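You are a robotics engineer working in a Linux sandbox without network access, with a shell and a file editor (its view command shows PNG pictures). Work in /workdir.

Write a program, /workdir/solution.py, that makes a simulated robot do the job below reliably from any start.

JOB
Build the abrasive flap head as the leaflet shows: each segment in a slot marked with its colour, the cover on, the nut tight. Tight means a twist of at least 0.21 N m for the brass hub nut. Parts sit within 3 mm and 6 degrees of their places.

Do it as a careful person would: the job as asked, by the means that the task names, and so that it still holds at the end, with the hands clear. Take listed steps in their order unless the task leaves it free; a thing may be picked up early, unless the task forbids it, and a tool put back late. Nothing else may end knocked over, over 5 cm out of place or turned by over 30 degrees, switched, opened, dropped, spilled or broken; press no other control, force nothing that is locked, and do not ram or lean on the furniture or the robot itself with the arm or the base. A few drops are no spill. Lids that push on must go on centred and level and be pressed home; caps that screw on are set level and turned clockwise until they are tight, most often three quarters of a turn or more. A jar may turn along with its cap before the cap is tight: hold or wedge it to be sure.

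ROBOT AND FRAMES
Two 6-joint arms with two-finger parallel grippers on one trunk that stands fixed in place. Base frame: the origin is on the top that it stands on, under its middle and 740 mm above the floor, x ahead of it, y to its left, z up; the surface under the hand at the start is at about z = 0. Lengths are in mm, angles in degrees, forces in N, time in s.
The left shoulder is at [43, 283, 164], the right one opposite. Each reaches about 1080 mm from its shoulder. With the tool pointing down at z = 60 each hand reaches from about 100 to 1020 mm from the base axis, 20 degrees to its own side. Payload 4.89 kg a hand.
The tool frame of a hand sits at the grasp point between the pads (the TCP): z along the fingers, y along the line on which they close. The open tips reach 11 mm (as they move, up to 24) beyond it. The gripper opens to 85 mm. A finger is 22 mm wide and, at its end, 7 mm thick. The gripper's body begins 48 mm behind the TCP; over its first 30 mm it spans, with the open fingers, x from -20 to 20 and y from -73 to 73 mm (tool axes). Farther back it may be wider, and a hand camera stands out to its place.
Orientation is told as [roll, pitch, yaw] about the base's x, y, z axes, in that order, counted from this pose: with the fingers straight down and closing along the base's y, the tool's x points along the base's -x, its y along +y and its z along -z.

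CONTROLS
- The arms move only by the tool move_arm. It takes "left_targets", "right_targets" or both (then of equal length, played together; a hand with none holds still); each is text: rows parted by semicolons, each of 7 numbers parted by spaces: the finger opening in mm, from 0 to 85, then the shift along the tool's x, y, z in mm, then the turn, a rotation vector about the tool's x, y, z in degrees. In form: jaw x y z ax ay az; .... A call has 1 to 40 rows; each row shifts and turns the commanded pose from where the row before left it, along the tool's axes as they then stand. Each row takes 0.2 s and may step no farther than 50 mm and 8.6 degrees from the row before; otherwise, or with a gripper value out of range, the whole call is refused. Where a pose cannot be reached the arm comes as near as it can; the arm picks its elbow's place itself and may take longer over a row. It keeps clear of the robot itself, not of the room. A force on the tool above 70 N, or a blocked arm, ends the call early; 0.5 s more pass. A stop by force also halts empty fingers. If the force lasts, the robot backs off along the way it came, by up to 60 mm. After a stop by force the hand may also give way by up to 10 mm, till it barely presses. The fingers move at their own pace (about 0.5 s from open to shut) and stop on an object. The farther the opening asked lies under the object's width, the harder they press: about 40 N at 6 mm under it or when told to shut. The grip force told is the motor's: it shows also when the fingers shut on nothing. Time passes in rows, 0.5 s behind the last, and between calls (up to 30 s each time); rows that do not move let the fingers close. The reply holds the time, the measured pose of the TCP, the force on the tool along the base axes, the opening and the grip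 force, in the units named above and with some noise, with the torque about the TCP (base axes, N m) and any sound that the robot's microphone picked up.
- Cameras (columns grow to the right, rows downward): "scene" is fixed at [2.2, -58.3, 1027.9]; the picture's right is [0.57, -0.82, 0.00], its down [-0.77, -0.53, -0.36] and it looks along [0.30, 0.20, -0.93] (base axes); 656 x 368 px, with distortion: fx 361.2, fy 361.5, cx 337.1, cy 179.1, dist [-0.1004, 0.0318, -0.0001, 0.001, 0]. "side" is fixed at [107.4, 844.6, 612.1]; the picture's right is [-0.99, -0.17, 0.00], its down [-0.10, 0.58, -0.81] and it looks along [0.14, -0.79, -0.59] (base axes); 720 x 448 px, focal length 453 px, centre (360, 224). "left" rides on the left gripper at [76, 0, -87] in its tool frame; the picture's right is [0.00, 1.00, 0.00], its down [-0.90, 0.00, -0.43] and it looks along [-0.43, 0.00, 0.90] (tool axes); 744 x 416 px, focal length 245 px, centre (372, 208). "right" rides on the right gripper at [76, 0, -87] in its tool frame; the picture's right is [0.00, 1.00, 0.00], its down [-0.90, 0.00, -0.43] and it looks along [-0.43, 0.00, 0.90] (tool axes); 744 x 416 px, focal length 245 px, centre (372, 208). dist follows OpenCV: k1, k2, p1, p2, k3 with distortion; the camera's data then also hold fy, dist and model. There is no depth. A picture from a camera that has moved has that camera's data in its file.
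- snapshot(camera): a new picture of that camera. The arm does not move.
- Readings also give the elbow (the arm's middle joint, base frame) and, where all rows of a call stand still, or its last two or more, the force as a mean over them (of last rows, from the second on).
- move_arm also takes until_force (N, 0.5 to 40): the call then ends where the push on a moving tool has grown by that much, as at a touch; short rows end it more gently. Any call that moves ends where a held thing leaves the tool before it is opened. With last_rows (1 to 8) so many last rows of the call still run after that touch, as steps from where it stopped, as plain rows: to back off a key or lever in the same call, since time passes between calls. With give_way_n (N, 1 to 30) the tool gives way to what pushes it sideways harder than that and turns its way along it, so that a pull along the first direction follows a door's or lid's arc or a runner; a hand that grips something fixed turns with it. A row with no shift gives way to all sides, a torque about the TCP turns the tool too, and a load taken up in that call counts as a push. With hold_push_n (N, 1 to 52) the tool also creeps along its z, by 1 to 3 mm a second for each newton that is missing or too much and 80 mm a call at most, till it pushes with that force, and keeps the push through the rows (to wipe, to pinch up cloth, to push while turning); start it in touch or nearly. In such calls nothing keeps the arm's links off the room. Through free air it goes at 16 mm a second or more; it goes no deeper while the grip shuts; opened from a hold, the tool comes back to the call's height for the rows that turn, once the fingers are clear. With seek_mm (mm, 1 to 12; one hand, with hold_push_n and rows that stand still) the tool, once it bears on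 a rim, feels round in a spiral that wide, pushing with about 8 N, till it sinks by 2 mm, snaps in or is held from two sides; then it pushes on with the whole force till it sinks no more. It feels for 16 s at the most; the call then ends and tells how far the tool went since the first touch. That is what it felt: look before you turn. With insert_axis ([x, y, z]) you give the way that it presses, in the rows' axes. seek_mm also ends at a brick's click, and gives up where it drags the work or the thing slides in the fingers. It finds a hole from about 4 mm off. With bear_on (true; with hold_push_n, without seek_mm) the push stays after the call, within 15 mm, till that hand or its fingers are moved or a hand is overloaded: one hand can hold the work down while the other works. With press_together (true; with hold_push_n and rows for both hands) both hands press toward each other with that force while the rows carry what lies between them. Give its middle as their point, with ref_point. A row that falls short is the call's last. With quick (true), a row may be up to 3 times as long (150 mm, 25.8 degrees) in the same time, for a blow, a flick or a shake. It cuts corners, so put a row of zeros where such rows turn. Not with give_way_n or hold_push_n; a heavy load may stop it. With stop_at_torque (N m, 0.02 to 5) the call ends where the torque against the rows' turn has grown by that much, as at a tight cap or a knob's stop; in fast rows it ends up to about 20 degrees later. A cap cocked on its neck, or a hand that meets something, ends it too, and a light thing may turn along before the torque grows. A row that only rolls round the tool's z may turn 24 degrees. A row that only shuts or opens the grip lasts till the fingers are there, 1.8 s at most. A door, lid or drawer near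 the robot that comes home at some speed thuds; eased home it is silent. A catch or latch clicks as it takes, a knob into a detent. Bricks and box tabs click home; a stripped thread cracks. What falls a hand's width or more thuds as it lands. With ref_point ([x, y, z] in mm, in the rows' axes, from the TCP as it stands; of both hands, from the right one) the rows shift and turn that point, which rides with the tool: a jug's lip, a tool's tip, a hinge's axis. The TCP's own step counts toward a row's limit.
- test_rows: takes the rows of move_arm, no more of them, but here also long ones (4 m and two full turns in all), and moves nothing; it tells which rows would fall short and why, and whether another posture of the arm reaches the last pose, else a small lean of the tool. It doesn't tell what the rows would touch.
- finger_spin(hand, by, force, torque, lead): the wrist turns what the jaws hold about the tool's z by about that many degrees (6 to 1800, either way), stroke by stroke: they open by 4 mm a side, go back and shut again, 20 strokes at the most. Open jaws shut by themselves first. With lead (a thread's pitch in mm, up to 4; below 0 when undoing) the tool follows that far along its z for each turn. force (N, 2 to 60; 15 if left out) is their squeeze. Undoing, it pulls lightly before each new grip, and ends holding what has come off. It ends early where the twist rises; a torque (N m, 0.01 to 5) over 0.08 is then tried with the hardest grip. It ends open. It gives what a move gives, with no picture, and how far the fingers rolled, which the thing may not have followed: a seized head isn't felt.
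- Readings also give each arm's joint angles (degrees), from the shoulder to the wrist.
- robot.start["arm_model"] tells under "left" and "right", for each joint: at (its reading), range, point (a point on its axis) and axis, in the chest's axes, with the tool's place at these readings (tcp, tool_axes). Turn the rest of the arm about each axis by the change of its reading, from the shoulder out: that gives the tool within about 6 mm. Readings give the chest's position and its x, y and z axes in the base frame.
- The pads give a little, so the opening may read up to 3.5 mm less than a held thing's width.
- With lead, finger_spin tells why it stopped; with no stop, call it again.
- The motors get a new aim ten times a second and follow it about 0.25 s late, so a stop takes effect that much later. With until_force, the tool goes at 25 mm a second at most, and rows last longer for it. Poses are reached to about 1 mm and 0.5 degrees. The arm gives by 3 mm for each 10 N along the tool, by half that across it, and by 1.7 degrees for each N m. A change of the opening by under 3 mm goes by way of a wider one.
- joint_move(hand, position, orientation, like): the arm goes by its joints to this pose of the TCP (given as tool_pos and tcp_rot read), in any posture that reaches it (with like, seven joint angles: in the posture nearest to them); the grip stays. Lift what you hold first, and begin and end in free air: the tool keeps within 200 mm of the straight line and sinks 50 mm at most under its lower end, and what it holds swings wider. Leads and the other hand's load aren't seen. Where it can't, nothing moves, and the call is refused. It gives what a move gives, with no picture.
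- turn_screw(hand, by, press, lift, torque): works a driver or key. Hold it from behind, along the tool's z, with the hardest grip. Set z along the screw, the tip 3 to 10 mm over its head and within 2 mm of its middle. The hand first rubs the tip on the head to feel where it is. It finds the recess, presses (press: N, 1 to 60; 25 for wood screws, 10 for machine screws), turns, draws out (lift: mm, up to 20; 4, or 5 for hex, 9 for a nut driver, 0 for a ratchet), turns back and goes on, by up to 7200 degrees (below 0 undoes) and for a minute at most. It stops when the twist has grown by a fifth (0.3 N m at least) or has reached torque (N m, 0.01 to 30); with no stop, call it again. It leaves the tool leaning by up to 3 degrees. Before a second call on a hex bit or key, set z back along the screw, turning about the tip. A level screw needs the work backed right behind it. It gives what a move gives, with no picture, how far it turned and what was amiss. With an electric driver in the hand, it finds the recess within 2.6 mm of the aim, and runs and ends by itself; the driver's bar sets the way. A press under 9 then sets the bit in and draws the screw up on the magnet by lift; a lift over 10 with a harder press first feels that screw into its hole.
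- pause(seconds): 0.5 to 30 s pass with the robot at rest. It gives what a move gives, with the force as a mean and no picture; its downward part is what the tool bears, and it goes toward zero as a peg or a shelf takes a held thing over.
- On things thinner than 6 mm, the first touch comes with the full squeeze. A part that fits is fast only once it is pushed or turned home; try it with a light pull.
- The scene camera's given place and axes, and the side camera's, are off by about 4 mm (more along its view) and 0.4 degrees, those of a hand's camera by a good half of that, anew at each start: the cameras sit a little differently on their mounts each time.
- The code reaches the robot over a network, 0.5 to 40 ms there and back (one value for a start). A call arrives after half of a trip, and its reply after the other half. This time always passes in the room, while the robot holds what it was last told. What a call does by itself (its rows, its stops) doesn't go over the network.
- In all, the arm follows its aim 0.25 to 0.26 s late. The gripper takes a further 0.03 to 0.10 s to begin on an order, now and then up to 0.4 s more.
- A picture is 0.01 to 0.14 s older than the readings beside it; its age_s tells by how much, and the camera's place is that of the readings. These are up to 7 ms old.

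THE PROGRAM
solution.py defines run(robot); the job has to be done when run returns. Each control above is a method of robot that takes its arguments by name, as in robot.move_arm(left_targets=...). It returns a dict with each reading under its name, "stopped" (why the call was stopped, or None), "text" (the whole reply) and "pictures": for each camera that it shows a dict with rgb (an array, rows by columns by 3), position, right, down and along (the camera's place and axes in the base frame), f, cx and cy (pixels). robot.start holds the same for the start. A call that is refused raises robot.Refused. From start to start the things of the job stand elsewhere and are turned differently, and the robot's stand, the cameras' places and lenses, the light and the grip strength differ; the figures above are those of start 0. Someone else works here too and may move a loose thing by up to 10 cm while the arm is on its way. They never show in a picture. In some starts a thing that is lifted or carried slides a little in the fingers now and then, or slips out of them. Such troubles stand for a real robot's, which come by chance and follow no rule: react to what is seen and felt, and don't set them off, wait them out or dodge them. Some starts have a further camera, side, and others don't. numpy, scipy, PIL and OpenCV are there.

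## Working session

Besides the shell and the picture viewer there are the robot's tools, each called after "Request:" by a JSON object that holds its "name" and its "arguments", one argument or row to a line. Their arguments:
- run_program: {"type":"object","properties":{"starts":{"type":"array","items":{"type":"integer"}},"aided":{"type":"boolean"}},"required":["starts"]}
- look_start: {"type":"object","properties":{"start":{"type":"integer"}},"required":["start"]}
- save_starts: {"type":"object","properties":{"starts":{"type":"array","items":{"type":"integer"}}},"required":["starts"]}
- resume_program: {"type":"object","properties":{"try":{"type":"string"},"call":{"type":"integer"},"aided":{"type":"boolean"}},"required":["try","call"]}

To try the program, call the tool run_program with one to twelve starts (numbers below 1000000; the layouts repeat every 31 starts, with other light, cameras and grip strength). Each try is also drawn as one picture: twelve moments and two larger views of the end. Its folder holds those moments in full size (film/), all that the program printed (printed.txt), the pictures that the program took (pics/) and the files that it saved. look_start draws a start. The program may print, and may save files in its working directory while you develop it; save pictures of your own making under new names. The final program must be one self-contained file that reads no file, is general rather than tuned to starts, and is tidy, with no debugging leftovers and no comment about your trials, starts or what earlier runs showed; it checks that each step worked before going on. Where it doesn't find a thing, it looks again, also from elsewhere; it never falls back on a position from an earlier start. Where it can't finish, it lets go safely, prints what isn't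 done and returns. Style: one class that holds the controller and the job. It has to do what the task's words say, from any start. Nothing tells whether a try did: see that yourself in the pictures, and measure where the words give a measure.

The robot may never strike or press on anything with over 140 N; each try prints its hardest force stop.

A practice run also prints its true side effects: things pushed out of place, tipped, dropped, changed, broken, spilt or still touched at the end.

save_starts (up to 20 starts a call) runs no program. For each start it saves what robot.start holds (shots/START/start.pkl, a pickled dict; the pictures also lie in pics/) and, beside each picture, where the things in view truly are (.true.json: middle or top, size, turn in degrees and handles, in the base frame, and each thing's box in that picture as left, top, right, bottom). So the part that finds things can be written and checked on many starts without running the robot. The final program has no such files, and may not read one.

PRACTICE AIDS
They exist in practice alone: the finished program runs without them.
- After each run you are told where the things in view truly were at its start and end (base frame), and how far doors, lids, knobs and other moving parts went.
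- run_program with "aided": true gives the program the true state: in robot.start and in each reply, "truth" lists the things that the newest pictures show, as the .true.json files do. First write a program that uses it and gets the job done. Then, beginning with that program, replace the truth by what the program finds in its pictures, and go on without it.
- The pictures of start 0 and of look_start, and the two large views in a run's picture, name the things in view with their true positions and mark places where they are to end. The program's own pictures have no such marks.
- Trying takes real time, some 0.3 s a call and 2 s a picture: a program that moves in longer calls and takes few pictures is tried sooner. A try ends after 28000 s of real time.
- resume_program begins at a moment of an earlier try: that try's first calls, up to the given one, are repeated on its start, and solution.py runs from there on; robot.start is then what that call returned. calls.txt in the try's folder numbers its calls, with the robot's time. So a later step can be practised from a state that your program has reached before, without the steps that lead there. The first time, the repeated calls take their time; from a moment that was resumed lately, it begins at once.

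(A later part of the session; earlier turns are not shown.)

```bash
cd /workdir && cat src/c_init.py src/e_move.py src/f_see.py src/g_find.py
```

```text
class FlapHeadBuilder:
    """The controller of both arms and the job."""

    def __init__(self, robot):
        self.robot = robot
        self.reading = robot.start
        self.arms = {hand: self.describe_arm(hand) for hand in SIDE}
        self.leaflet = None
        self.hub = None
        self.blocks = []
        self.loose = []  # the parts that are known to lie about
        self.trusted = {}  # colour of which one has fallen -> the segments that are still known to be the right way up
        self.seated = {}  # slot -> pose of its segment in the hub's frame
        self.unconfirmed = set()  # slots whose segments have not yet been seen in them
        self.straightenings = [0] * SLOTS  # how often each has had to be set straight
        self.covered = False
        self.nut_height = None  # of the nut's underside, once it is on the stud
        self.snug = self.tight = False
        self.missing = None  # the kind that is needed next, if it has not been found at once
        self.searches = 0  # how often the table has been searched for it
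        self.failed = []  # tool poses from which a look or a grasp has not worked

    def describe_arm(self, hand):
        start = self.robot.start
        model, picture, tool = start["arm_model"][hand], start["pictures"][hand], self.tool(hand)
        camera = shift(*picture["position"])
        axes = np.column_stack([picture["right"], picture["down"], picture["along"]])
        camera[:3, :3] = Rotation.from_matrix(axes).as_matrix()
        return Record(aim=tool, jaw=85.0, carries=None, load=NO_LOAD, mount=relative(tool, camera),
                      gains=None, calibrated=False,
                      base=np.add(model["point"][0], start["chest position"]),
                      limits=np.delete(model["range"], 2, axis=0))

    # ------------------------------------------------------------------ moving

    def rows(self, hand, path):
        """A path as the argument of move_arm or test_rows."""
        arm = self.arms[hand]
        rows = [(arm.jaw, *relative(a, b)[:3, 3], *turn_between(a, b)) for a, b in zip([arm.aim] + path, path)]
        return {hand + "_targets": "; ".join(" ".join(f"{value:.3f}" for value in row) for row in rows)}

    def follow(self, hand, path, **options):
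        """Moves through the poses, one a row. Tells whether the hand got to the end."""
        arm = self.arms[hand]
        for first in range(0, len(path), 40):
            piece = path[first:first + 40]
            self.reading = self.robot.move_arm(**self.rows(hand, piece), **options)
            if arm.carries and (self.opening(hand) < 2 or "left the tool" in self.reading["text"]):
                if arm.carries in COLOURS:
                    self.trusted[arm.carries] = [part for part in self.loose if self.is_upright(part)]
                arm.aim, arm.carries, arm.load = self.tool(hand), None, NO_LOAD
                raise RuntimeError("a part has slipped out of the fingers")
            if self.reading["stopped"] or "out of reach" in self.reading["text"]:
                tool = self.tool(hand)
                line = [pose for a, b in zip([arm.aim] + piece, piece) for pose in straight(a, b, 0.25, 0.25)]
                nearest = min(line, key=lambda pose: np.abs((pose - tool) * (60, 60, 60, 1)).sum())
                arm.aim = nearest if "row's line" in self.reading["text"] else tool
                return False
            arm.aim = piece[-1]
        tool = self.tool(hand)
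        if distance(tool, arm.aim) > 12 or np.linalg.norm(turn_between(tool, arm.aim)) > 4:
            arm.aim = tool
            return False
        return True

    def glide(self, hand, goal, step=25.0, **options):
        """Moves in a straight line."""
        return self.follow(hand, straight(self.arms[hand].aim, goal, step), **options)

    def settle(self, hand, goal):
        """Moves straight to a pose in free air, and once more by what is then missing."""
        self.glide(hand, goal)
        tool = self.tool(hand)
        askew = np.linalg.norm(turn_between(tool, goal)) > 0.8
        if askew or distance(tool, goal) > 0.8:
            self.arms[hand].aim = tool if askew else shift(*(tool - goal)[:3, 3]) @ goal
            self.glide(hand, goal)

    def touches(self, hand, goal, force, step=4.0):
        """Moves gently toward the goal. Tells whether something stopped the hand on its way."""
        return not self.glide(hand, goal, step, until_force=force)

    def rest(self, hand, rows=2):
        self.follow(hand, [self.arms[hand].aim] * rows)

    def set_jaw(self, hand, jaw):
        self.arms[hand].jaw = float(np.clip(jaw, 0, 85))
        self.rest(hand)

    def rise(self, hand):
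        aim = self.arms[hand].aim
        goal = self.aloft(hand, aim)
        if distance(aim, goal) > 1:
            self.glide(hand, goal)

    def travel(self, hand, goal, jaw=None):
        """Takes the hand to a pose in free air, clear of everything. Tells whether it arrived."""
        arm = self.arms[hand]
        for margin in (0, 12, 30):
            path = self.route(hand, goal, margin)
            if path is None:
                return False
            path = [pose for a, b in zip([arm.aim] + path, path) for pose in straight(a, b, 49, 8.5)]
            if jaw is not None:
                arm.jaw = jaw
            if self.follow(hand, path + path[-1:]):
                return True
        return False

    def park(self, hand):
        if distance(self.arms[hand].aim, self.park_pose(hand)) > 5:
            self.rise(hand)
            self.travel(hand, self.park_pose(hand), None if self.arms[hand].carries else 85.0)

    def reach(self, hand, goal, jaw=None):
        """Parks the other arm, then takes this hand over the things on the table and down to the goal."""
        self.park(OTHER[hand])
        self.rise(hand)
        above = self.aloft(hand, goal)
        if not self.travel(hand, above, jaw):
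            return False
        return distance(above, goal) < 0.1 or self.follow(hand, straight(above, goal, 20) + [goal])

    # ------------------------------------------------------------------ seeing

    def look(self, hand):
        """Takes a picture with a hand's camera and prepares it as a view."""
        arm, tool = self.arms[hand], self.tool(hand)
        picture = self.robot.snapshot(camera=hand)["pictures"][hand]
        rgb = np.float32(picture["rgb"])
        view = Record(tool=tool, camera=tool @ arm.mount, focal=picture["f"], size=rgb.shape[:2],
                      centre=np.array([picture["cx"], picture["cy"]]) - 0.5)
        spheres = np.vstack([self.gripper_spheres(self.opening(hand))[:-2], arm.load])
        gripper = [place(tool, box(radius + 1) + centre) for *centre, radius in spheres]
        ball = np.vstack([cylinder(1, -0.42, 0.42, count=8), cylinder(0.42, -1, 1, count=8)])
        links = [np.vstack([a + (radius + 10) * ball, b + (radius + 10) * ball]) for a, b, radius in self.mast_capsules()
                 + self.robot_capsules(hand, tool)[:6] + self.robot_capsules(OTHER[hand], self.tool(OTHER[hand]))]
        view.fingers = cv2.rectangle(paint(view, gripper), (0, 0), (view.size[1] - 1, view.size[0] - 1), 1, 7)
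        bodies = [np.maximum(link, (-np.inf, -np.inf, 0)) for link in links] + [place(MAST_PLATE[0], box(MAST_PLATE[1]))]
        view.hidden = paint(view, bodies + self.leaflet_bodies(), view.fingers.copy())
        if arm.gains is None:
            table = project(view, list(product(range(150, 450, 10), range(-500, 500, 10), [0])))
            columns, rows = np.int32(table[unhidden(view, table)]).T
            arm.gains = 60 / np.median(cv2.blur(rgb, (3, 3))[rows, columns], axis=0)
        develop(view, rgb * arm.gains)
        return view

    def leaflet_bodies(self):
        if self.leaflet is None:
            return []
        board = place(turn(y=LEAFLET_LEAN), box((3, LEAFLET_WIDTH / 2 + 4, LEAFLET_HEIGHT / 2), z=LEAFLET_HEIGHT / 2))
        return [place(self.leaflet, np.vstack([board, board * (1.4, 1, 0)]))]

    def find_leaflet(self, views):
        lean, half = turn(y=LEAFLET_LEAN), LEAFLET_WIDTH / 2
        pattern = [("light", place(lean, (0, y, 16)), (-7, y, 0)) for y in np.linspace(15 - half, half - 15, 12)]
        pattern += [("light", place(lean, (0, side * (half - 7), z)), place(lean, (0, side * (half + 7), z)))
                    for side in (-1, 1) for z in (16, 60, 120)]
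        pose, score = search(views, pattern, range(-42, 43, 2), 5)
        if score > 0.45:
            board = place(lean, box((0.5, half, LEAFLET_HEIGHT / 2), z=LEAFLET_HEIGHT / 2))
            self.leaflet = fit(views, pose, [("light", board)], ON_TABLE)[0]
            for view in views:
                paint(view, self.leaflet_bodies(), view.hidden)

    def hub_looks(self):
        """The hub with what it holds."""
        looks = [("light", cylinder(54.7, PLATE_TOP, PLATE_TOP, count=72))]
        for slot in range(SLOTS):
            if slot in self.seated:
                looks.append((colour_of(slot), place(self.seated[slot], FLAP_TOP)))
            else:
                looks.append((colour_of(slot), place(slot_frame(slot), box((10, 4, 0), 43, PLATE_TOP))))
            if not self.covered:
                looks.append(("dark", place(slot_frame(slot), cylinder(3.65, HUB_TOP, HUB_TOP, SLOT_RADIUS, 10))))
        return looks

    def spot_hub(self, view):
        """Seeks the ring of colours all over a view. Gives a rough pose of the hub and how well it matches."""
        pattern = []
        for slot in range(SLOTS):
            radii, height = ((47, 63), HUB_TOP) if slot in self.seated else ((39, 48), PLATE_TOP)
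            pattern += [(colour_of(slot), *place(slot_frame(slot), [(radius, 0, height), (radius, side * 13, height)]))
                        for radius, side in zip(radii, (-1, 1))]
        return search([view], pattern, range(0, 360 if self.seated else 120, 5), 3)

    def hub_bodies(self):
        if self.hub is None:
            return []
        bodies = [cylinder(57, 0, PLATE_TOP), cylinder(33, 0, HUB_TOP + 5), cylinder(18, 0, STUD_TOP + 12 if self.covered else HUB_TOP)]
        return [place(self.hub, body) for body in bodies + [place(seat(slot), box(HALF_FLAP + 3)) for slot in self.seated]]

    def colour_on_hub(self, view, colour):
        """A mask of where a view shows the hub's marks and segments of one colour."""
        bodies = [place(slot_frame(slot), box((11, 5, 0), 43, PLATE_TOP)) for slot in self.empty_slots(colour)]
        bodies += [place(pose, box(HALF_FLAP + 1)) for slot, pose in self.seated.items() if colour_of(slot) == colour]
        return paint(view, [place(self.hub, body) for body in bodies])

    def find_blocks(self, views):
        """Notes the wooden blocks, which the fingers have to keep clear of."""
        size = np.int32((TABLE[1] - TABLE[0]) / 2)
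        votes = sum(overhead(view, view.masks["wood"] - np.float32(0.45), TABLE[0], size, 2, 12, 0) for view in views)
        wood = cv2.morphologyEx(np.uint8(votes > 0), cv2.MORPH_CLOSE, np.ones((5, 5), np.uint8))
        wood = cv2.morphologyEx(wood, cv2.MORPH_OPEN, np.ones((5, 5), np.uint8))
        self.blocks = []
        for contour in cv2.findContours(wood.T.copy(), cv2.RETR_EXTERNAL, cv2.CHAIN_APPROX_SIMPLE)[0]:
            middle, sides, angle = cv2.minAreaRect(np.float32(contour[:, 0] * 2 + TABLE[0]))
            if min(sides) > 45:
                pose = shift(*middle) @ turn(z=angle + 90 * np.argmax(sides))
                fits = [(*fit(views, pose, self.block_looks(length), ON_TABLE), length) for length in max(sides) + np.arange(-14, 5, 2)]
                good = [option for option in fits if option[1] > max(share for _, share, _ in fits) - 0.03]
                self.blocks.append(Record(pose=good[len(good) // 2][0], length=good[len(good) // 2][2]))

    @staticmethod
    def block_looks(length):
        return [("wood", box((length / 2, 35, 0), z=12))]

    def note(self, view, kept=None):
        """Brings the list of loose parts up to date where a view shows the table well.

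        Parts of the kind that is to be kept stay on the list even if this view does not show them.
        """
        clutter = paint(view, self.hub_bodies())
        blind = view.hidden | clutter

        def sight(spot):
            """0 where the spot cannot be seen, else the more, the closer and the steeper the view."""
            around = project(view, np.append(spot[:2], 18) + np.vstack([ring(22, 0, 8), ring(0, 0, 1)]))
            ray = view.camera[:3, 3] - spot
            return 0 if sample(blind, around, 1.0).any() else 1000 * unit(ray)[2] ** 3 / np.linalg.norm(ray)

        def same(part, kind, spot):
            if part.measured and kind in COLOURS:
                spot = back_project(view, project(view, spot), max(18, part.pose[2, 3]))
            return is_same(part, kind, spot)

        seen = [(kind, spot) for kind in COLOURS for spot in patches(view, kind, clutter)]
        seen += [(kind, spot) for kind in ROUND_GRIPS for spot in round_spots(masked(view, blind), kind, 0, 0.88)]
        if self.missing in ROUND_GRIPS:
            explained = paint(view, [place(block.pose, box((block.length / 2 + 4, 39, 10), z=10)) for block in self.blocks], blind.copy())
            seen += [(self.missing, spot) for spot in round_spots(masked(view, explained), self.missing, 0, 0.45)]
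            seen += [("nut", spot) for spot in patches(view, "nut", explained) if self.missing == "nut"]
        self.loose = [part for part in self.loose if sight(part.pose[:3, 3]) < min(part.sight, 2)
                      or (part.measured if any(same(part, *thing) for thing in seen) else part.kind == kept)]
        for kind, spot in seen:
            if not any(same(part, kind, spot) for part in self.loose) and unit(view.camera[:3, 3] - spot)[2] > 0.6:
                self.loose.append(Record(kind=kind, pose=shift(*spot[:2]), measured=False, sight=max(sight(spot), 0.1)))

    # ------------------------------------------------------------------ going to look

    def survey(self):
        """Looks the table over from high up, from further places each time."""
        for hand in SIDE:
            self.park(hand)
        views = [self.look(hand) for hand in SIDE]
        if self.leaflet is None:
            self.find_leaflet(views)
        further = [[], [(300, 540)], [(330, 40)], [(400, 400), (240, 200)]][self.searches % 4]
        for hand, (x, y) in product(SIDE, further + [(200, 110)]):
            if self.reach(hand, shift(x, -y * SIDE[hand], 380) @ turn(y=20) @ TOOL_DOWN):
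                views.append(self.look(hand))
        if self.leaflet is None:
            self.find_leaflet(views)
        pose, score = max(map(self.spot_hub, views), key=lambda found: found[1])
        if score > 0.65 and (self.hub is None or distance(pose, self.hub) > 12):
            self.hub = pose
        self.find_blocks(views)
        self.loose = []
        for view in views:
            self.note(view, self.missing)
        self.searches += 1

    def track_hub(self, view):
        """Measures the hub in a close view, wherever in the view it is now. Tells whether that worked."""
        pose, share = fit([view], self.hub, self.hub_looks(), ON_TABLE)
        if share < 0.6:
            anew = fit([view], self.spot_hub(view)[0], self.hub_looks(), ON_TABLE, WIDE)
            if anew[1] > share + 0.05:
                pose, share = anew
        self.debug("hub", round(share, 2), relative(self.hub, pose)[:2, 3], heading(relative(self.hub, pose)))
        if share > 0.28:
            self.hub = shift(*pose[:2, 3]) @ turn(z=heading(pose))
        return share > 0.28

    def calibrate(self, hand):
        """Finds how the camera sits on a hand, from views of the hub with the hand turned different ways."""
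        views, hub = [], None
        for yaw, x, y, z in ((-70, 35, 70, 125), (-10, -90, -40, 125), (45, 30, -70, 155), (100, -90, 50, 155), (155, 35, 0, 125)):
            options = [shift(*self.hub[:2, 3], z + higher) @ turn(z=yaw * SIDE[hand] + aside) @ shift(x * near, y * near) @ TOOL_DOWN
                       for higher in (0, 90) for near in (1, 0.4, -0.4) for aside in (0, 25, -25)]
            free = np.flatnonzero(np.min(self.clearance(hand, options, 85), axis=0) > 8)
            if len(free) and self.reach(hand, options[free[0]], 85.0):
                view = self.look(hand)
                pose, score = self.spot_hub(view)
                if score > 0.6:
                    views = views + [view] if hub is None or distance(pose, hub) < 12 else [view]
                    self.hub = hub = pose
        if len(views) < 3:
            return False
        pose, share = fit(views, hub, self.hub_looks(), ON_TABLE, WIDE + (1.5,), camera_freedom=(3, 3, 3, 0.4, 0.4, 0.4))
        agreed = all(distance(pose, fit([view], pose, self.hub_looks(), ON_TABLE, WIDE)[0]) < 0.7 for view in views)
        self.debug("calibrate", hand, len(views), share, agreed)
        if share > 0.6 and agreed:
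            self.hub, self.arms[hand].mount = pose, relative(views[0].tool, views[0].camera)
        return share > 0.6 and agreed

    def effort(self, hand, pose, room):
        """What speaks against using a hand in a pose with so much room round it."""
        again = sum(distance(pose, other) < 25 and np.linalg.norm(turn_between(pose, other)) < 25 for other in self.failed)
        idle = distance(self.arms[hand].aim, self.park_pose(hand)) < 5
        return 40 / (room + 2) + 30 * again + 2 * idle + np.linalg.norm(pose[:3, 3] - self.arms[hand].base) / 100

    def views_of(self, spot, thing, hands=tuple(SIDE)):
        """Two close views of a spot, taken side by side; none if no hand gets there."""
        leans = list(product(range(0, 360, 30), (0, 18, -18, 36)))
        ignored = [thing, *self.seated] + [part for part in self.loose if np.hypot(*(part.pose[:2, 3] - spot[:2])) < 45]
        options = []
        for hand, height in product(hands, (100, 170, 260)):
            pairs, rooms = [], []
            for side in (-1, 1):
                offset = shift(20, side * (35 + height / 4), height) @ TOOL_DOWN
                sight_line = np.linspace(self.arms[hand].mount[:3, 3], np.linalg.inv(offset)[:3, 3], 12)[2:-1]
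                pairs.append([shift(*spot) @ turn(z=yaw) @ turn(y=lean) @ offset for yaw, lean in leans])
                rooms += self.clearance(hand, pairs[-1], 85, np.insert(sight_line, 3, 4, axis=1), ignored)
            for pair, room, (yaw, lean) in zip(zip(*pairs), np.min(rooms, axis=0), leans):
                if room > 4:
                    swing = np.linalg.norm(turn_between(self.arms[hand].aim, pair[0]))
                    options.append((self.effort(hand, pair[0], room / 3) + height / 12 + abs(lean) / 9 + swing / 90, hand, pair))
        for _, hand, pair in sorted(options, key=lambda option: option[0])[:3]:
            self.failed.append(pair[0])
            views = [self.look(hand) for pose in pair if self.reach(hand, pose, 85.0)]
            if len(views) == 2:
                return views
        return []

    def measure(self, part, views):
        """Finds the exact pose of a part in two views. Tells whether that worked."""
        solids = self.solids((part,)) + self.feet()
        if part.kind in COLOURS:
            spots = [min(patches(view, part.kind, self.colour_on_hub(view, part.kind)), default=part.pose[:3, 3],
                         key=lambda spot: np.linalg.norm(spot - part.pose[:3, 3])) for view in views]
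            others = [np.maximum.reduce([view.masks[colour] for colour in COLOURS if colour != part.kind]) for view in views]
            others = [cv2.dilate(cv2.erode(mask, None), None, iterations=3) for mask in others]
            views = [masked(view, view.hidden | mask) for view, mask in zip(views, others)]
            pose, quality = find_segment(views, part.kind, spots, solids)
        else:
            pose, quality = find_round_part(views, part.kind, part.pose[:3, 3], solids)
        part.measured = quality > 0.78 and np.hypot(*(pose - part.pose)[:2, 3]) < 35
        self.debug("measure", part.kind, round(quality, 2), part.measured, pose[:3, 3], round(heading(pose)), round(tilt(pose[:3, 2])))
        if part.measured:
            part.pose = pose
            self.loose = [other for other in self.loose if other is part or not is_same(other, part.kind, pose[:3, 3])]
        return part.measured

    def locate(self, kind):
        """Seeks a loose part of this kind, and measures it and what is near it. None if this look finds none."""
        if not any(part.kind == kind for part in self.loose):
            self.missing = kind
            self.survey()

        def remoteness(part):
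            return (min(distance(part.pose, arm.aim) for arm in self.arms.values())
                    + 300 * sum(np.hypot(*(part.pose - pose)[:2, 3]) < 110 for pose in self.failed))

        guess = min((part for part in self.loose if part.kind == kind), key=remoteness, default=None)
        return guess and self.examine(guess)

    def examine(self, guess):
        """Measures the parts round one that has been glimpsed. Gives the nearest of its kind, or None."""
        views = self.views_of(np.maximum(guess.pose[:3, 3], (-np.inf, -np.inf, 18)), "hub" if distance(guess.pose, self.hub) < 70 else guess)
        for view, kept in zip(views, (None, guess.kind)):
            self.note(view, kept)
        near = sorted(self.loose, key=lambda part: distance(part.pose, guess.pose)) if views else []
        near = [part for part in near if distance(part.pose, guess.pose) < 110
                and any(part is other for other in self.loose) and self.measure(part, views)]
        for block in self.blocks if near else ():
            if box_distance(guess.pose[:3, 3], block.pose, (block.length / 2, 35, 20)) < 90:
                block.pose = fit(views, block.pose, self.block_looks(block.length), ON_TABLE / 5, WIDE)[0]
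        return next((part for part in near if part.kind == guess.kind), None)

    def is_upright(self, part):
        """Whether a part is known to stand the right way up. A segment that has fallen may stand on its head."""
        trusted = any(is_same(other, part.kind, part.pose[:3, 3]) for other in self.trusted.get(part.kind, [part]))
        return trusted and tilt(part.pose[:3, 2]) < (50 if part.kind in COLOURS else 10)

    def read_way_up(self, part):
        """Looks closely at the bead of a lying segment and turns its pose to match. Tells whether that is now known."""
        above = part.pose @ turn(x=-90 * np.sign(part.pose[2, 1])) @ shift(BEAD_X)
        evidence = 0.0
        for facing, lean, eye in ((0, -25, (-20, 80)), (180, -10, (-8, 108)), (0, -10, (-19, 108)), (0, -35, (-30, 68)),
                                  (180, -20, (-28, 88)), (0, 0, (-5, 125)), (180, 0, (0, 125))):
            for hand in sorted(SIDE, key=lambda hand: distance(self.arms[hand].aim, part.pose)):
                pose = above @ turn(z=facing) @ shift(eye[0] - facing / 12, 0, eye[1]) @ turn(y=lean) @ TOOL_DOWN
                pose = pose @ shift(*-self.arms[hand].mount[:3, 3])
                room = np.min(self.clearance(hand, [raised(pose, height) for height in (0, 30, 60, 90)], 85))
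                if room > 3 and self.lowest(hand, pose, 85) > 3 and self.reach(hand, pose, 85.0):
                    view = self.look(hand)
                    seen, share = fit([view], part.pose, LOOKS[part.kind], (2, 1, 2, 1, 2, 1), WIDE)
                    evidence += chamfer_evidence(view, seen) * (share > 0.7)
                    self.debug("chamfer", facing, lean, share, evidence)
                    break
            if abs(evidence) > 2.2:
                break
        if evidence < 0:
            part.pose = part.pose @ turn(x=180)
        return abs(evidence) > 1.0

    def inspect_hub(self, hands=tuple(SIDE)):
        """Measures the hub and the segments in it; looks all over if it is gone."""
        for _ in range(4):
            views = self.views_of((*self.hub[:2, 3], 55), "hub", hands)
            if views and self.track_hub(views[0]):
                before = self.hub
                if self.track_hub(views[1]) and distance(before, self.hub) < 1.5:
                    self.hub = fit(views, self.hub, self.hub_looks(), ON_TABLE)[0]
                    self.failed.pop()
                    self.read_slots(views)
                    self.read_stud(views)
                    self.read_strays(views)
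                    return
            else:
                self.survey()
        raise RuntimeError("the hub cannot be seen")

    def read_slots(self, views):
        """Notes how the segments sit in those slots that the views show."""
        for slot in range(SLOTS):
            colour, home = colour_of(slot), self.hub @ seat(slot)
            if not all(unhidden(view, project(view, place(home, box((8, 4, 0), z=HALF_FLAP[2])))).all() for view in views):
                continue
            pose = max((raised(home, height) for height in range(0, 36, 5)), key=lambda option: overlap(views, colour, option))
            pose, share = fit(views, pose, [(colour, FLAP_TOP)], (2, 3, 5, 0.5, 0.5, 5), WIDE)
            self.debug("slot", slot, round(share, 2), round(overlap(views, colour, pose), 2), relative(home, pose)[:3, 3], turn_between(home, pose)[2])
            if share > 0.5 and overlap(views, colour, pose) > 0.6:
                self.seated[slot] = relative(self.hub, pose)
                self.unconfirmed.discard(slot)
            elif overlap(views, colour, home) < 0.4 and slot in (*self.unconfirmed, *self.crooked_slots()):
                self.seated.pop(slot, None)

    def read_stud(self, views):
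        """Notes how high the nut sits on the stud, or else whether the cover is on and hides the beads."""
        if self.covered:
            trials = [fit(views, raised(self.hub, NUT_SEAT + above), LOOKS["nut"], (1, 1, 5, 1, 1, 1)) for above in (0, 4, 8)]
            pose, share = max(trials, key=lambda trial: trial[1])
            self.debug("nut", share, relative(self.hub, pose)[:3, 3], tilt(pose[:3, 2]))
            self.nut_height = pose[2, 3] if share > 0.55 else None
        if self.nut_height is None and len(self.seated) == SLOTS:
            home, circle = raised(self.hub, HUB_TOP), place(self.hub, ring(SLOT_RADIUS, HUB_TOP, 2 * SLOTS))
            shades = np.array([sample(view.layers["ratio"], project(view, circle)) for view in views])
            beads_show = np.percentile(shades[:, 1::2] - shades[:, ::2], 75) > 16
            self.covered = not beads_show and distance(fit(views, home, LOOKS["cover"], FREE)[0], home) < 4
            self.debug("cover", beads_show, self.covered)

    def read_strays(self, views):
        """Notes parts that have fallen onto the hub or against it."""
        kinds = [colour for colour in COLOURS if self.empty_slots(colour)] + ["nut"] * (self.covered and self.nut_height is None)
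        spots = [(kind, spot) for kind in kinds for spot in patches(views[0], kind, self.colour_on_hub(views[0], kind))]
        if len(self.seated) == SLOTS and not self.covered:
            spots += [("cover", spot) for spot in round_spots(views[0], "cover", HUB_TOP, 0.5)]
        for kind, spot in spots:
            part = Record(kind=kind, pose=shift(*spot), sight=1)
            if np.hypot(*(part.pose - self.hub)[:2, 3]) < 100 and self.measure(part, views):
                self.debug("stray", kind)
                self.loose.append(part)
```

```bash
cd /workdir && cat dev/t_round.py dev/tail.py dev/ed.py dev/slip.py dev/exp6.py
```

```text
# measure round parts in all close view pairs against truth
exec(open('dev/lib.py').read())
from solution import *
ims=[]
for f in [f for a in sys.argv[1:] for f in sorted(glob.glob(f'runs/{a}*/log.pkl'))]:
    D=load(f);L=D['log'];o=[];i=0
    while i<len(L)-1:
        if not (L[i]['tag']==L[i+1]['tag'] and L[i]['tag'][1]=='views_of'): i+=1;continue
        b=builder(D,L[i]);vs=[getview(b,e) for e in L[i:i+2]]
        mid=np.mean([v.tool[:3,3]+v.tool[:3,2]*(18-v.tool[2,3])/v.tool[2,2] for v in vs],axis=0)
        for t in L[i]['truth'] or []:
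            k=kind_of(t)
            if k not in ROUND_GRIPS or np.hypot(*(t['centre']-mid)[:2])>110 or np.hypot(*(t['centre']-b.hub[:3,3])[:2])<3: continue
            p=Record(kind=k,pose=shift(*t['centre'][:2])@shift(3,-3),measured=False);t0=time.time();q=[];b.debug=lambda *a:q.append(a[2]);ok=b.measure(p,vs)
            o.append('%d:%s t%d z%d q%.2f %s %.0fs'%(i,k[0],t['tilt'],t['centre'][2],q[0],'%s t%.0f'%((place(p.pose,(0,0,t['size'][2]/2))-t['centre']).round(1).tolist(),tilt(p.pose[:3,2])) if ok else 'no',time.time()-t0))
            if t['tilt']==0 and ok and tilt(p.pose[:3,2])<1 and np.linalg.norm(place(p.pose,(0,0,t['size'][2]/2))-t['centre'])<2: o[-1]='.'
            if 60<t['tilt']<120:
                for v in vs:
                    im=v.rgb.copy();P=project(v,outline(v,[place(p.pose,x) for x in (TUMBLED_LOOKS[k][0][1],NECKS[k])])[0]);c=pproj(v.e['pic'],t['centre']);im=crop(im,c,35,35,2)
                    for x in P: cv2.circle(im,tuple(np.int32((x-c+35)*2)),1,(255,0,255),-1)
                    ims.append(im)
            if ok and t['tilt']>10 and i+2<len(L) and L[i+2]['tag'][1]=='pick':
                v=getview(builder(D,L[i+2]),L[i+2]);P,s=fit([masked(v,v.fingers)],p.pose,TUMBLED_LOOKS[k],sliding(p.pose)/8,WIDE);o[-1]+=' pre%.2f'%s
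        i+=2
    print(f[5:-8],' | '.join(o).replace('. | ','.'))
if ims: grid(ims,10,'v_x.png')
    def debug(self, *a, tag=None, truth=None):
        if truth and self.robot.start.get('truth') and (a[3] or 'hold_push_n' not in a[1]):
            t = {t['name']: t for t in self.robot.r.snapshot(camera=truth)['truth']}; self.robot.n += 1
            a = (*a, [t.get(k, {}).get('yaw') for k in ('brass hub nut', 'slotted hub')])
        def f(x):
            if isinstance(x, (float, np.floating)): return '%.2f' % x
            if isinstance(x, np.ndarray): return str(np.round(x, 2).tolist())
            return str(x)
        print('%.0f' % self.reading['t'], *map(f, a))
        if tag and LOG: LOG[-1].setdefault('tags', []).append(tag)
LOG = []
import pickle, sys, traceback, copy
class Spy:
    def __init__(s, r): s.r = r; s.start = r.start; s.Refused = r.Refused; s.n = 0
    def __getattr__(s, k): return getattr(s.r, k)
    def move_arm(s, **k):
        r = s.r.move_arm(**k); s.n += 1
        x = {a: v for a, v in r.items() if not a.startswith(('left_', 'right_', 'chest', 'stopped', 'stops', 'hardest', 'head')) and a not in ('t', 'text', 'pictures', 'truth') and 'joints allow' not in a}
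        if x or (r['stopped'] and 'as was asked' not in r['stopped'] and 'amount asked' not in r['stopped']): print('   !! call', s.n, r['t'], r['stopped'], x)
        return r
    def snapshot(s, camera):
        r = s.r.snapshot(camera=camera); b = s.b; s.n += 1
        pic = dict(r['pictures'][camera]); pic['png'] = cv2.imencode('.png', pic.pop('rgb'))[1]
        who = [f.name for f in traceback.extract_stack()[:-2] if not f.name.startswith('<')][-2:]
        LOG.append(dict(tag=tuple(who), call=s.n, hand=camera, pic=pic, reading={k: v for k, v in b.reading.items() if k not in ('pictures', 'truth', 'arm_model')}, truth=r.get('truth'),
                        state=copy.deepcopy({k: v for k, v in vars(b).items() if k not in ('robot', 'reading')})))
        print('   pic', len(LOG) - 1, 'call', s.n, camera, *who)
        return r
def run(robot):
    spy = Spy(robot); b = spy.b = FlapHeadBuilder(spy)
    try:
        b.work() if hasattr(b, 'work') else b.build()
    except Exception: traceback.print_exc(file=sys.stdout); print('CRASH')
    finally:
        pickle.dump(dict(start=dict(robot.start), log=LOG), open('log.pkl', 'wb'))
    print(' ' * 2500)
def sub(f,a,b,n=1):
    f='src/'+f if '/' not in f else f
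    s=open(f).read(); assert s.count(a)>=1,(f,a); open(f,'w').write(s.replace(a,b) if n==0 else s.replace(a,b,n))
def between(f,a,b,new):
    f='src/'+f if '/' not in f else f
    s=open(f).read(); i=s.index(a); j=s.index(b,i) if b else len(s); open(f,'w').write(s[:i]+new+s[j:])
class FlapHeadBuilder(FlapHeadBuilder):
    rng = None; drops = 0
    def want_drop(self, kind): return False
    def follow(self, hand, path, **options):
        self.rng = self.rng or np.random.default_rng(int(self.robot.start['left_tool_pos'][0] * 10))
        arm = self.arms[hand]; kind = arm.carries
        if not (kind and len(path) > 5 and not options and traceback.extract_stack()[-2].name == 'travel' and self.want_drop(kind)):
            return super().follow(hand, path, **options)
        spy = self.robot; self.drops += 1
        def move_arm(**k):
            del spy.move_arm
            rows = k[hand + '_targets'].split('; '); n = self.rng.integers(1, len(rows) - 2)
            rows = rows[:n] + ['60 ' + r.split(' ', 1)[1] for r in rows[n:n + 4]]
            spy.move_arm(**{hand + '_targets': '; '.join(rows)})
            r = spy.move_arm(**{hand + '_targets': '; '.join(['60 0 0 0 0 0 0'] * 12)})
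            t = spy.r.snapshot(camera='scene').get('truth', []) + spy.r.snapshot(camera=hand).get('truth', []); spy.n += 2
            key = {'red': 'coarse', 'green': 'medium', 'blue': 'fine', 'cover': 'cover', 'nut': 'nut'}[kind]
            self.debug('DROP', kind, r[hand + '_tool_pos'], {(*x['centre'], x['tilt']) for x in t if key in x['name'] and (x['tilt'] or kind not in COLOURS)})
            return dict(r, text=r['text'] + ' left the tool')
        spy.move_arm = move_arm
        return super().follow(hand, path, **options)
class FlapHeadBuilder(FlapHeadBuilder):
    count = {}
    def want_drop(self, kind):
        if 'bring_over_hub' not in [f.name for f in traceback.extract_stack()] or self.count.get(kind, 0) >= dict(cover=2, nut=3).get(kind, 0): return False
        self.count[kind] = self.count.get(kind, 0) + 1
        return True
```

```bash
cd /workdir && cat src/h_hold.py
```

```text
    # ------------------------------------------------------------------ taking and putting

    @staticmethod
    def grasps(part, by_faces):
        """The ways to take a part. by_faces allows only those by which a segment can be put into a slot."""
        ground = shift()
        if part.kind in COLOURS:
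            ways, floor, lifts = [(shift(), 12.4, 0)], 1.5, (0, 7)
            if not by_faces:
                ways += [(shift(-9.2, y, z) @ turn(z=90), 50.0, abs(3 * y + z)) for y, z in ((0, 0), (0, -12), (0, 12), (-9, 0), (9, 0))]
                ways += [(shift(x, y) @ turn(x=90), 39.0, abs(3 * y + x)) for x, y in ((0, 0), (-18, 0), (10, 0), (0, -9), (0, 9))]
        else:
            overturned = tilt(part.pose[:3, 2]) > (70 if part.kind == "cover" else 115)
            middle, width, floor = (OVERTURNED_GRIPS if overturned else ROUND_GRIPS)[part.kind]
            ways, lifts = [(turn(z=yaw) @ shift(z=middle), width, 0) for yaw in range(0, 180, 15)], (0,)
            ground = ground if overturned else part.pose
        for (frame, width, aside), lean, facing, lift in product(ways, range(0, 360, 15), (0, 180), lifts):
            pose = part.pose @ frame @ turn(y=lean) @ shift(z=tip_reach(width) - 8) @ turn(z=facing) @ TOOL_DOWN
            slant = tilt(-pose[:3, 2])
            if slant < 62:
                local = relative(ground, pose)
                upward = unit(local[2, :3] * (1, 0, 1))
                tips = place(local, box((11, width / 2 + 12, 0), z=tip_reach(width)))
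                lift = max(lift, (floor - tips[:, 2].min()) / (local[2, :3] @ upward))
                if lift < np.abs(upward) @ (11, 0, 8) - 0.5:
                    cost = slant / 4 + (slant / 20) ** 2 + lift / 3 + aside
                    cost += facing / 20 if part.kind in COLOURS and by_faces else 8 * max(0, -pose[2, 0])
                    yield Record(pose=pose @ shift(*lift * upward), width=width, cost=cost)

    def best_target(self, hand, grip, width, targets, without=(), spare=2.0):
        """The easiest of the targets, each a cost and a pose, for a part with this pose in the hand; or None."""
        tips = box((11, width / 2 + 7, 0), z=tip_reach(width))
        tools = [(pose @ np.linalg.inv(grip), cost, pose) for cost, pose in targets]
        tools = [entry for entry in tools if tilt(-entry[0][:3, 2]) < 62 and place(entry[0], tips)[:, 2].min() > 2 * spare - 3.5]
        if not tools:
            return None
        poses = [raised(tool, height) for tool, *_ in tools for height in (0, 45, 90)]
        rooms = np.min(self.clearance(hand, poses, width + 14, NO_LOAD, without), axis=0).reshape(-1, 3).min(1)
        return min(((cost + self.effort(hand, tool, room) + (tilt(-tool[:3, 2]) / 15) ** 2, pose)
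                    for (tool, cost, pose), room in zip(tools, rooms) if room > spare), key=lambda option: option[0], default=None)

    def plan(self, part, targets, by_faces=False, slant=62):
        """The best hand and grasp to take a part to one of the targets, or None."""
        grasps = [grasp for grasp in self.grasps(part, by_faces) if tilt(-relative(part.pose, grasp.pose)[:3, 2]) < slant or not by_faces]
        options = []
        for hand, width, spare in product(SIDE, {grasp.width for grasp in grasps}, (18, 8)):
            group = [grasp for grasp in grasps if grasp.width == width]
            poses = [grasp.pose @ shift(z=back / grasp.pose[2, 2]) for grasp in group for back in (0, 12, 25, 45, 70, 95)]
            rooms = np.min(self.clearance(hand, poses, width + spare, NO_LOAD, (part,)), axis=0).reshape(len(group), -1).min(1)
            options += [Record(hand=hand, pose=grasp.pose, width=width, jaw=width + spare,
                               cost=grasp.cost + self.effort(hand, grasp.pose, room) + 40 / spare)
                        for grasp, room in zip(group, rooms) if room > 0.5]
        best, least = None, np.inf
        for option in sorted(options, key=lambda option: option.cost):
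            if option.cost + min((cost for cost, *_ in targets), default=0) + 8 > least:
                break
            target = self.best_target(option.hand, relative(option.pose, part.pose), option.width, targets, (part,))
            if target and option.cost + target[0] < least:
                best, least = option, option.cost + target[0]
        return best

    def free_places(self, kind, way_up_known=True, without=()):
        """Targets on the open table for a part: upright where that is possible, else lying or about to tip upright."""
        spots = np.array(list(product(range(220, 440, 15), range(-400, 401, 15), [10])), float)
        room = np.min([function(spots, *shape) for function, *shape in self.solids(without)], axis=0)
        costs = 400 / np.clip(room - 30, 1, 80) + np.linalg.norm(spots - (340, 0, 0), axis=1) / 100
        targets = []
        for _ in range(3):
            spot = spots[costs.argmin()]
            targets += [(costs.min(), shift(*spot[:2]) @ turn(z=yaw)) for yaw in range(0, 360, 30)]
            costs[np.linalg.norm(spots - spot, axis=1) < 120] = np.inf
        if kind not in COLOURS:
            leaning = [(70 + lean, resting(kind, turn(y=lean))) for lean in (60, 75, 180)]
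            return targets + [(cost + extra, pose @ lean @ turn(z=spin)) for (cost, pose), (extra, lean), spin in product(targets, leaning, (0, 180))]
        righting = [pose @ turn(x=45) @ shift(z=30) @ turn(z=90) @ TOOL_DOWN for _, pose in targets]
        rooms = np.max([np.min(self.clearance(hand, righting, 68, NO_LOAD, without), axis=0) for hand in SIDE], axis=0)
        lying = [(cost + 60 + 40 * (room < 8), pose @ shift(z=HALF_FLAP[1]) @ turn(x=90) @ turn(z=flip))
                 for (cost, pose), room in zip(targets, rooms) for flip in (0, 180)]
        return lying + [(cost + (0 if way_up_known else 170), raised(pose, HALF_FLAP[2])) for cost, pose in targets]

    def hub_places(self, kind, without=()):
        """The targets for a part on the hub."""
        if kind in COLOURS:
            places = [(0, self.hub @ seat(slot)) for slot in self.empty_slots(kind)]
            return [target for target in places
                    if all(function(place(target[1], FLAP), *shape).min() > 1 for function, *shape in self.solids(("hub", *without)))]
        height = HUB_TOP if kind == "cover" else NUT_SEAT
        return [(0, self.hub @ turn(z=yaw) @ shift(z=height)) for yaw in range(0, 360, 15)]

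    def empty_slots(self, colour):
        return [slot for slot in range(SLOTS) if colour_of(slot) == colour and slot not in self.seated]

    def holds(self, hand, width):
        return width - 4.5 < self.opening(hand) < width + 2

    def let_go(self, hand, spare=6.5):
        self.arms[hand].carries, self.arms[hand].load = None, NO_LOAD
        self.set_jaw(hand, self.opening(hand) + spare)

    def close_on(self, hand, goal, width):
        """Feels its way forward to a grasp and shuts the fingers. Backs off and tells so unless they hold the width."""
        jaw = self.arms[hand].jaw
        self.settle(hand, goal @ shift(z=-36))
        if self.touches(hand, goal, 4) or self.tool(hand)[2, 3] < goal[2, 3] - 0.7:
            self.debug("touched", relative(goal, self.tool(hand))[:3, 3])
            self.glide(hand, self.arms[hand].aim @ shift(z=-1.5))
        if distance(self.tool(hand), goal) < 4.5:
            self.set_jaw(hand, 0)
            self.debug("closed", self.opening(hand), self.reading[hand + "_gripper_force"], self.reading[hand + "_ft_force"], relative(goal, self.tool(hand))[:3, 3])
            if self.holds(hand, width):
                return True
            self.set_jaw(hand, jaw)
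        self.glide(hand, goal @ shift(z=-45))
        return False

    def pick(self, part, grasp):
        """Takes a part and lifts it. Gives what the hand holds and how, or None if it has not got it."""
        hand, grip = grasp.hand, relative(grasp.pose, part.pose)
        back = max(45.0, (TRAVEL_HEIGHT - self.lowest(hand, grasp.pose, 20)) / -grasp.pose[2, 2])
        self.failed.append(grasp.pose)
        self.debug("pick", hand, part.kind, grasp.width, grasp.jaw, grasp.cost, grasp.pose[:3, 3], "slant", tilt(-grasp.pose[:3, 2]), grip[:3, 0])
        if not self.reach(hand, grasp.pose @ shift(z=-back), grasp.jaw) or self.touches(hand, grasp.pose @ shift(z=-42), 4):
            return None
        self.rest(hand, 1)
        view = self.look(hand)
        looks = (LOOKS if part.kind in COLOURS or self.is_upright(part) else TUMBLED_LOOKS)[part.kind]
        pose, share = fit([masked(view, view.fingers)], part.pose, looks, sliding(part.pose) / 8, WIDE)
        self.debug("pre", share, relative(part.pose, pose)[:3, 3])
        if share < 0.5 or distance(pose, part.pose) > 4:
            return None
        goal = pose @ np.linalg.inv(grip) if part.kind in COLOURS else shift(*(pose - part.pose)[:3, 3]) @ grasp.pose
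        if not self.close_on(hand, goal, grasp.width):
            return None
        grip = shift(*relative(self.tool(hand), goal)[:3, 3] * (1, 0, 1)) @ turn(y=turn_between(self.tool(hand), goal)[1]) @ grip
        spheres = LOAD_SPHERES[part.kind]
        self.arms[hand].carries = part.kind
        self.arms[hand].load = np.column_stack([place(grip, spheres[:, :3]), spheres[:, 3]])
        self.loose = [other for other in self.loose if other is not part]
        self.glide(hand, raised(self.arms[hand].aim, 15), 5)
        self.glide(hand, self.arms[hand].aim @ shift(z=15 - back), 15)
        return Record(hand=hand, kind=part.kind, width=grasp.width, grip=grip, origin=part.pose)

    def has_slid(self, held, view):
        """Whether a view shows the held part's outline clearly lower in the fingers than where it was gripped."""
        half = self.opening(held.hand) / 2
        fingers = paint(view, [place(view.tool @ shift(y=side * (half + 11)), box((12, 12, 45), z=-20)) for side in (-1, 1)])

        def sharpness(depth):
            pose, total = raised(view.tool @ held.grip, -depth), 0.0
            for layer, body in LOOKS[held.kind]:
                points, normals, weights = outline(view, [place(pose, body)], layer not in COLOURS)
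                pixels = project(view, points)
                inside, outside = (sample(view.layers[layer], pixels + side * normals) for side in (-1.5, 1.5))
                weights = weights * (sample(fingers, pixels) == 0) * normals[:, 1] ** 2
                total += weights @ np.tanh((inside - outside) / 10) / (weights.sum() + 1)
            return total

        self.debug("grip", max(map(sharpness, np.arange(3, 20, 0.5))), max(map(sharpness, np.arange(-2, 3, 0.5))), tag=("grip", dict(vars(held))))
        return max(map(sharpness, np.arange(3, 20, 0.5))) > max(map(sharpness, np.arange(-2, 3, 0.5))) + 0.2

    def put_down(self, held, way_up_known=True):
        """Sets the held part on the open table."""
        hand = held.hand
        for _ in range(3):
            targets = self.free_places(held.kind, way_up_known) + [(300, held.origin)]
            target = self.best_target(hand, held.grip, held.width, targets, spare=0)
            if target is None:
                break
            goal = target[1] @ np.linalg.inv(held.grip)
            self.failed.append(goal)
            self.debug("put down", target[0], target[1][:3, 3], tilt(target[1][:3, 2]))
            if self.reach(hand, raised(goal, 30)):
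                self.touches(hand, raised(goal, -6), 3, 2)
                self.debug("down", self.tool(hand)[2, 3] - goal[2, 3])
                self.let_go(hand, 14)
                self.rise(hand)
                self.loose.append(Record(kind=held.kind, pose=target[1], measured=False, sight=1))
                if way_up_known and held.kind in self.trusted:
                    self.trusted[held.kind].append(self.loose[-1])
                return
        raise RuntimeError("there is no room to set a part down")

    def bring_over_hub(self, held):
        """Takes the held part over its place on the hub. Gives that place, as measured from there.

        Gives None if the place cannot be seen or reached, or if the part has slid in the fingers.
        """
        hand = held.hand
        for _ in range(4):
            target = self.best_target(hand, held.grip, held.width, self.hub_places(held.kind), spare=0)
            if target is None:
                return None
            before, place_on_hub = self.hub, relative(self.hub, target[1])
            hover = raised(self.aloft(hand, target[1] @ np.linalg.inv(held.grip)), 8)
            if held.kind not in COLOURS:
                hover = hover @ shift(-55, 0, -15)
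            for height in (0, 200):
                if not self.reach(hand, raised(hover, height)):
                    return None
                view = self.look(hand)
                if self.track_hub(view):
                    break
            else:
                return None
            if height == 0 and distance(before, self.hub) < 5 and abs(heading(relative(before, self.hub))) < 5:
                return None if self.has_slid(held, view) else self.hub @ place_on_hub
        return None

    def lower(self, held, place_on_hub, rim, enough):
        """Lowers the held part onto its place, feeling round for the way in. Tells whether it went in.

        Off the way in, it stops at the height of the rim above its place; it is in once it is lower than enough.
        """
        hand, goal = held.hand, place_on_hub @ np.linalg.inv(held.grip)
        self.settle(hand, self.aloft(hand, goal))
        if self.touches(hand, raised(goal, rim + 4), 4):
            self.glide(hand, raised(self.arms[hand].aim, 3))
        clear = self.arms[hand].aim[2, 3] - goal[2, 3]
        self.settle(hand, raised(goal, clear))
        offsets, best, lowest = list(1.2 * np.array(list(product(range(-3, 4), range(-2, 3), [0])))), np.zeros(3), np.inf
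        for _ in range(13):
            offset = offsets.pop(np.argmin(np.linalg.norm((offsets - 0.9 * best) * (1, 1.3, 1), axis=1)))
            aim = shift(*place(turn(z=heading(goal)), offset)) @ goal
            if offset.any():
                self.glide(hand, raised(aim, clear))
            if not self.touches(hand, raised(aim, rim - 6), 5, 1.5):
                self.touches(hand, raised(aim, -8), 8, 3)
            height = self.tool(hand)[2, 3] - goal[2, 3]
            self.debug("lower", offset, height, self.reading[hand + "_ft_force"], (self.tool(hand) - goal)[:2, 3])
            if height < enough:
                return True
            if height < lowest - 0.4:
                best, lowest = offset, height
            self.glide(hand, raised(aim, clear), 8)
        return False
```

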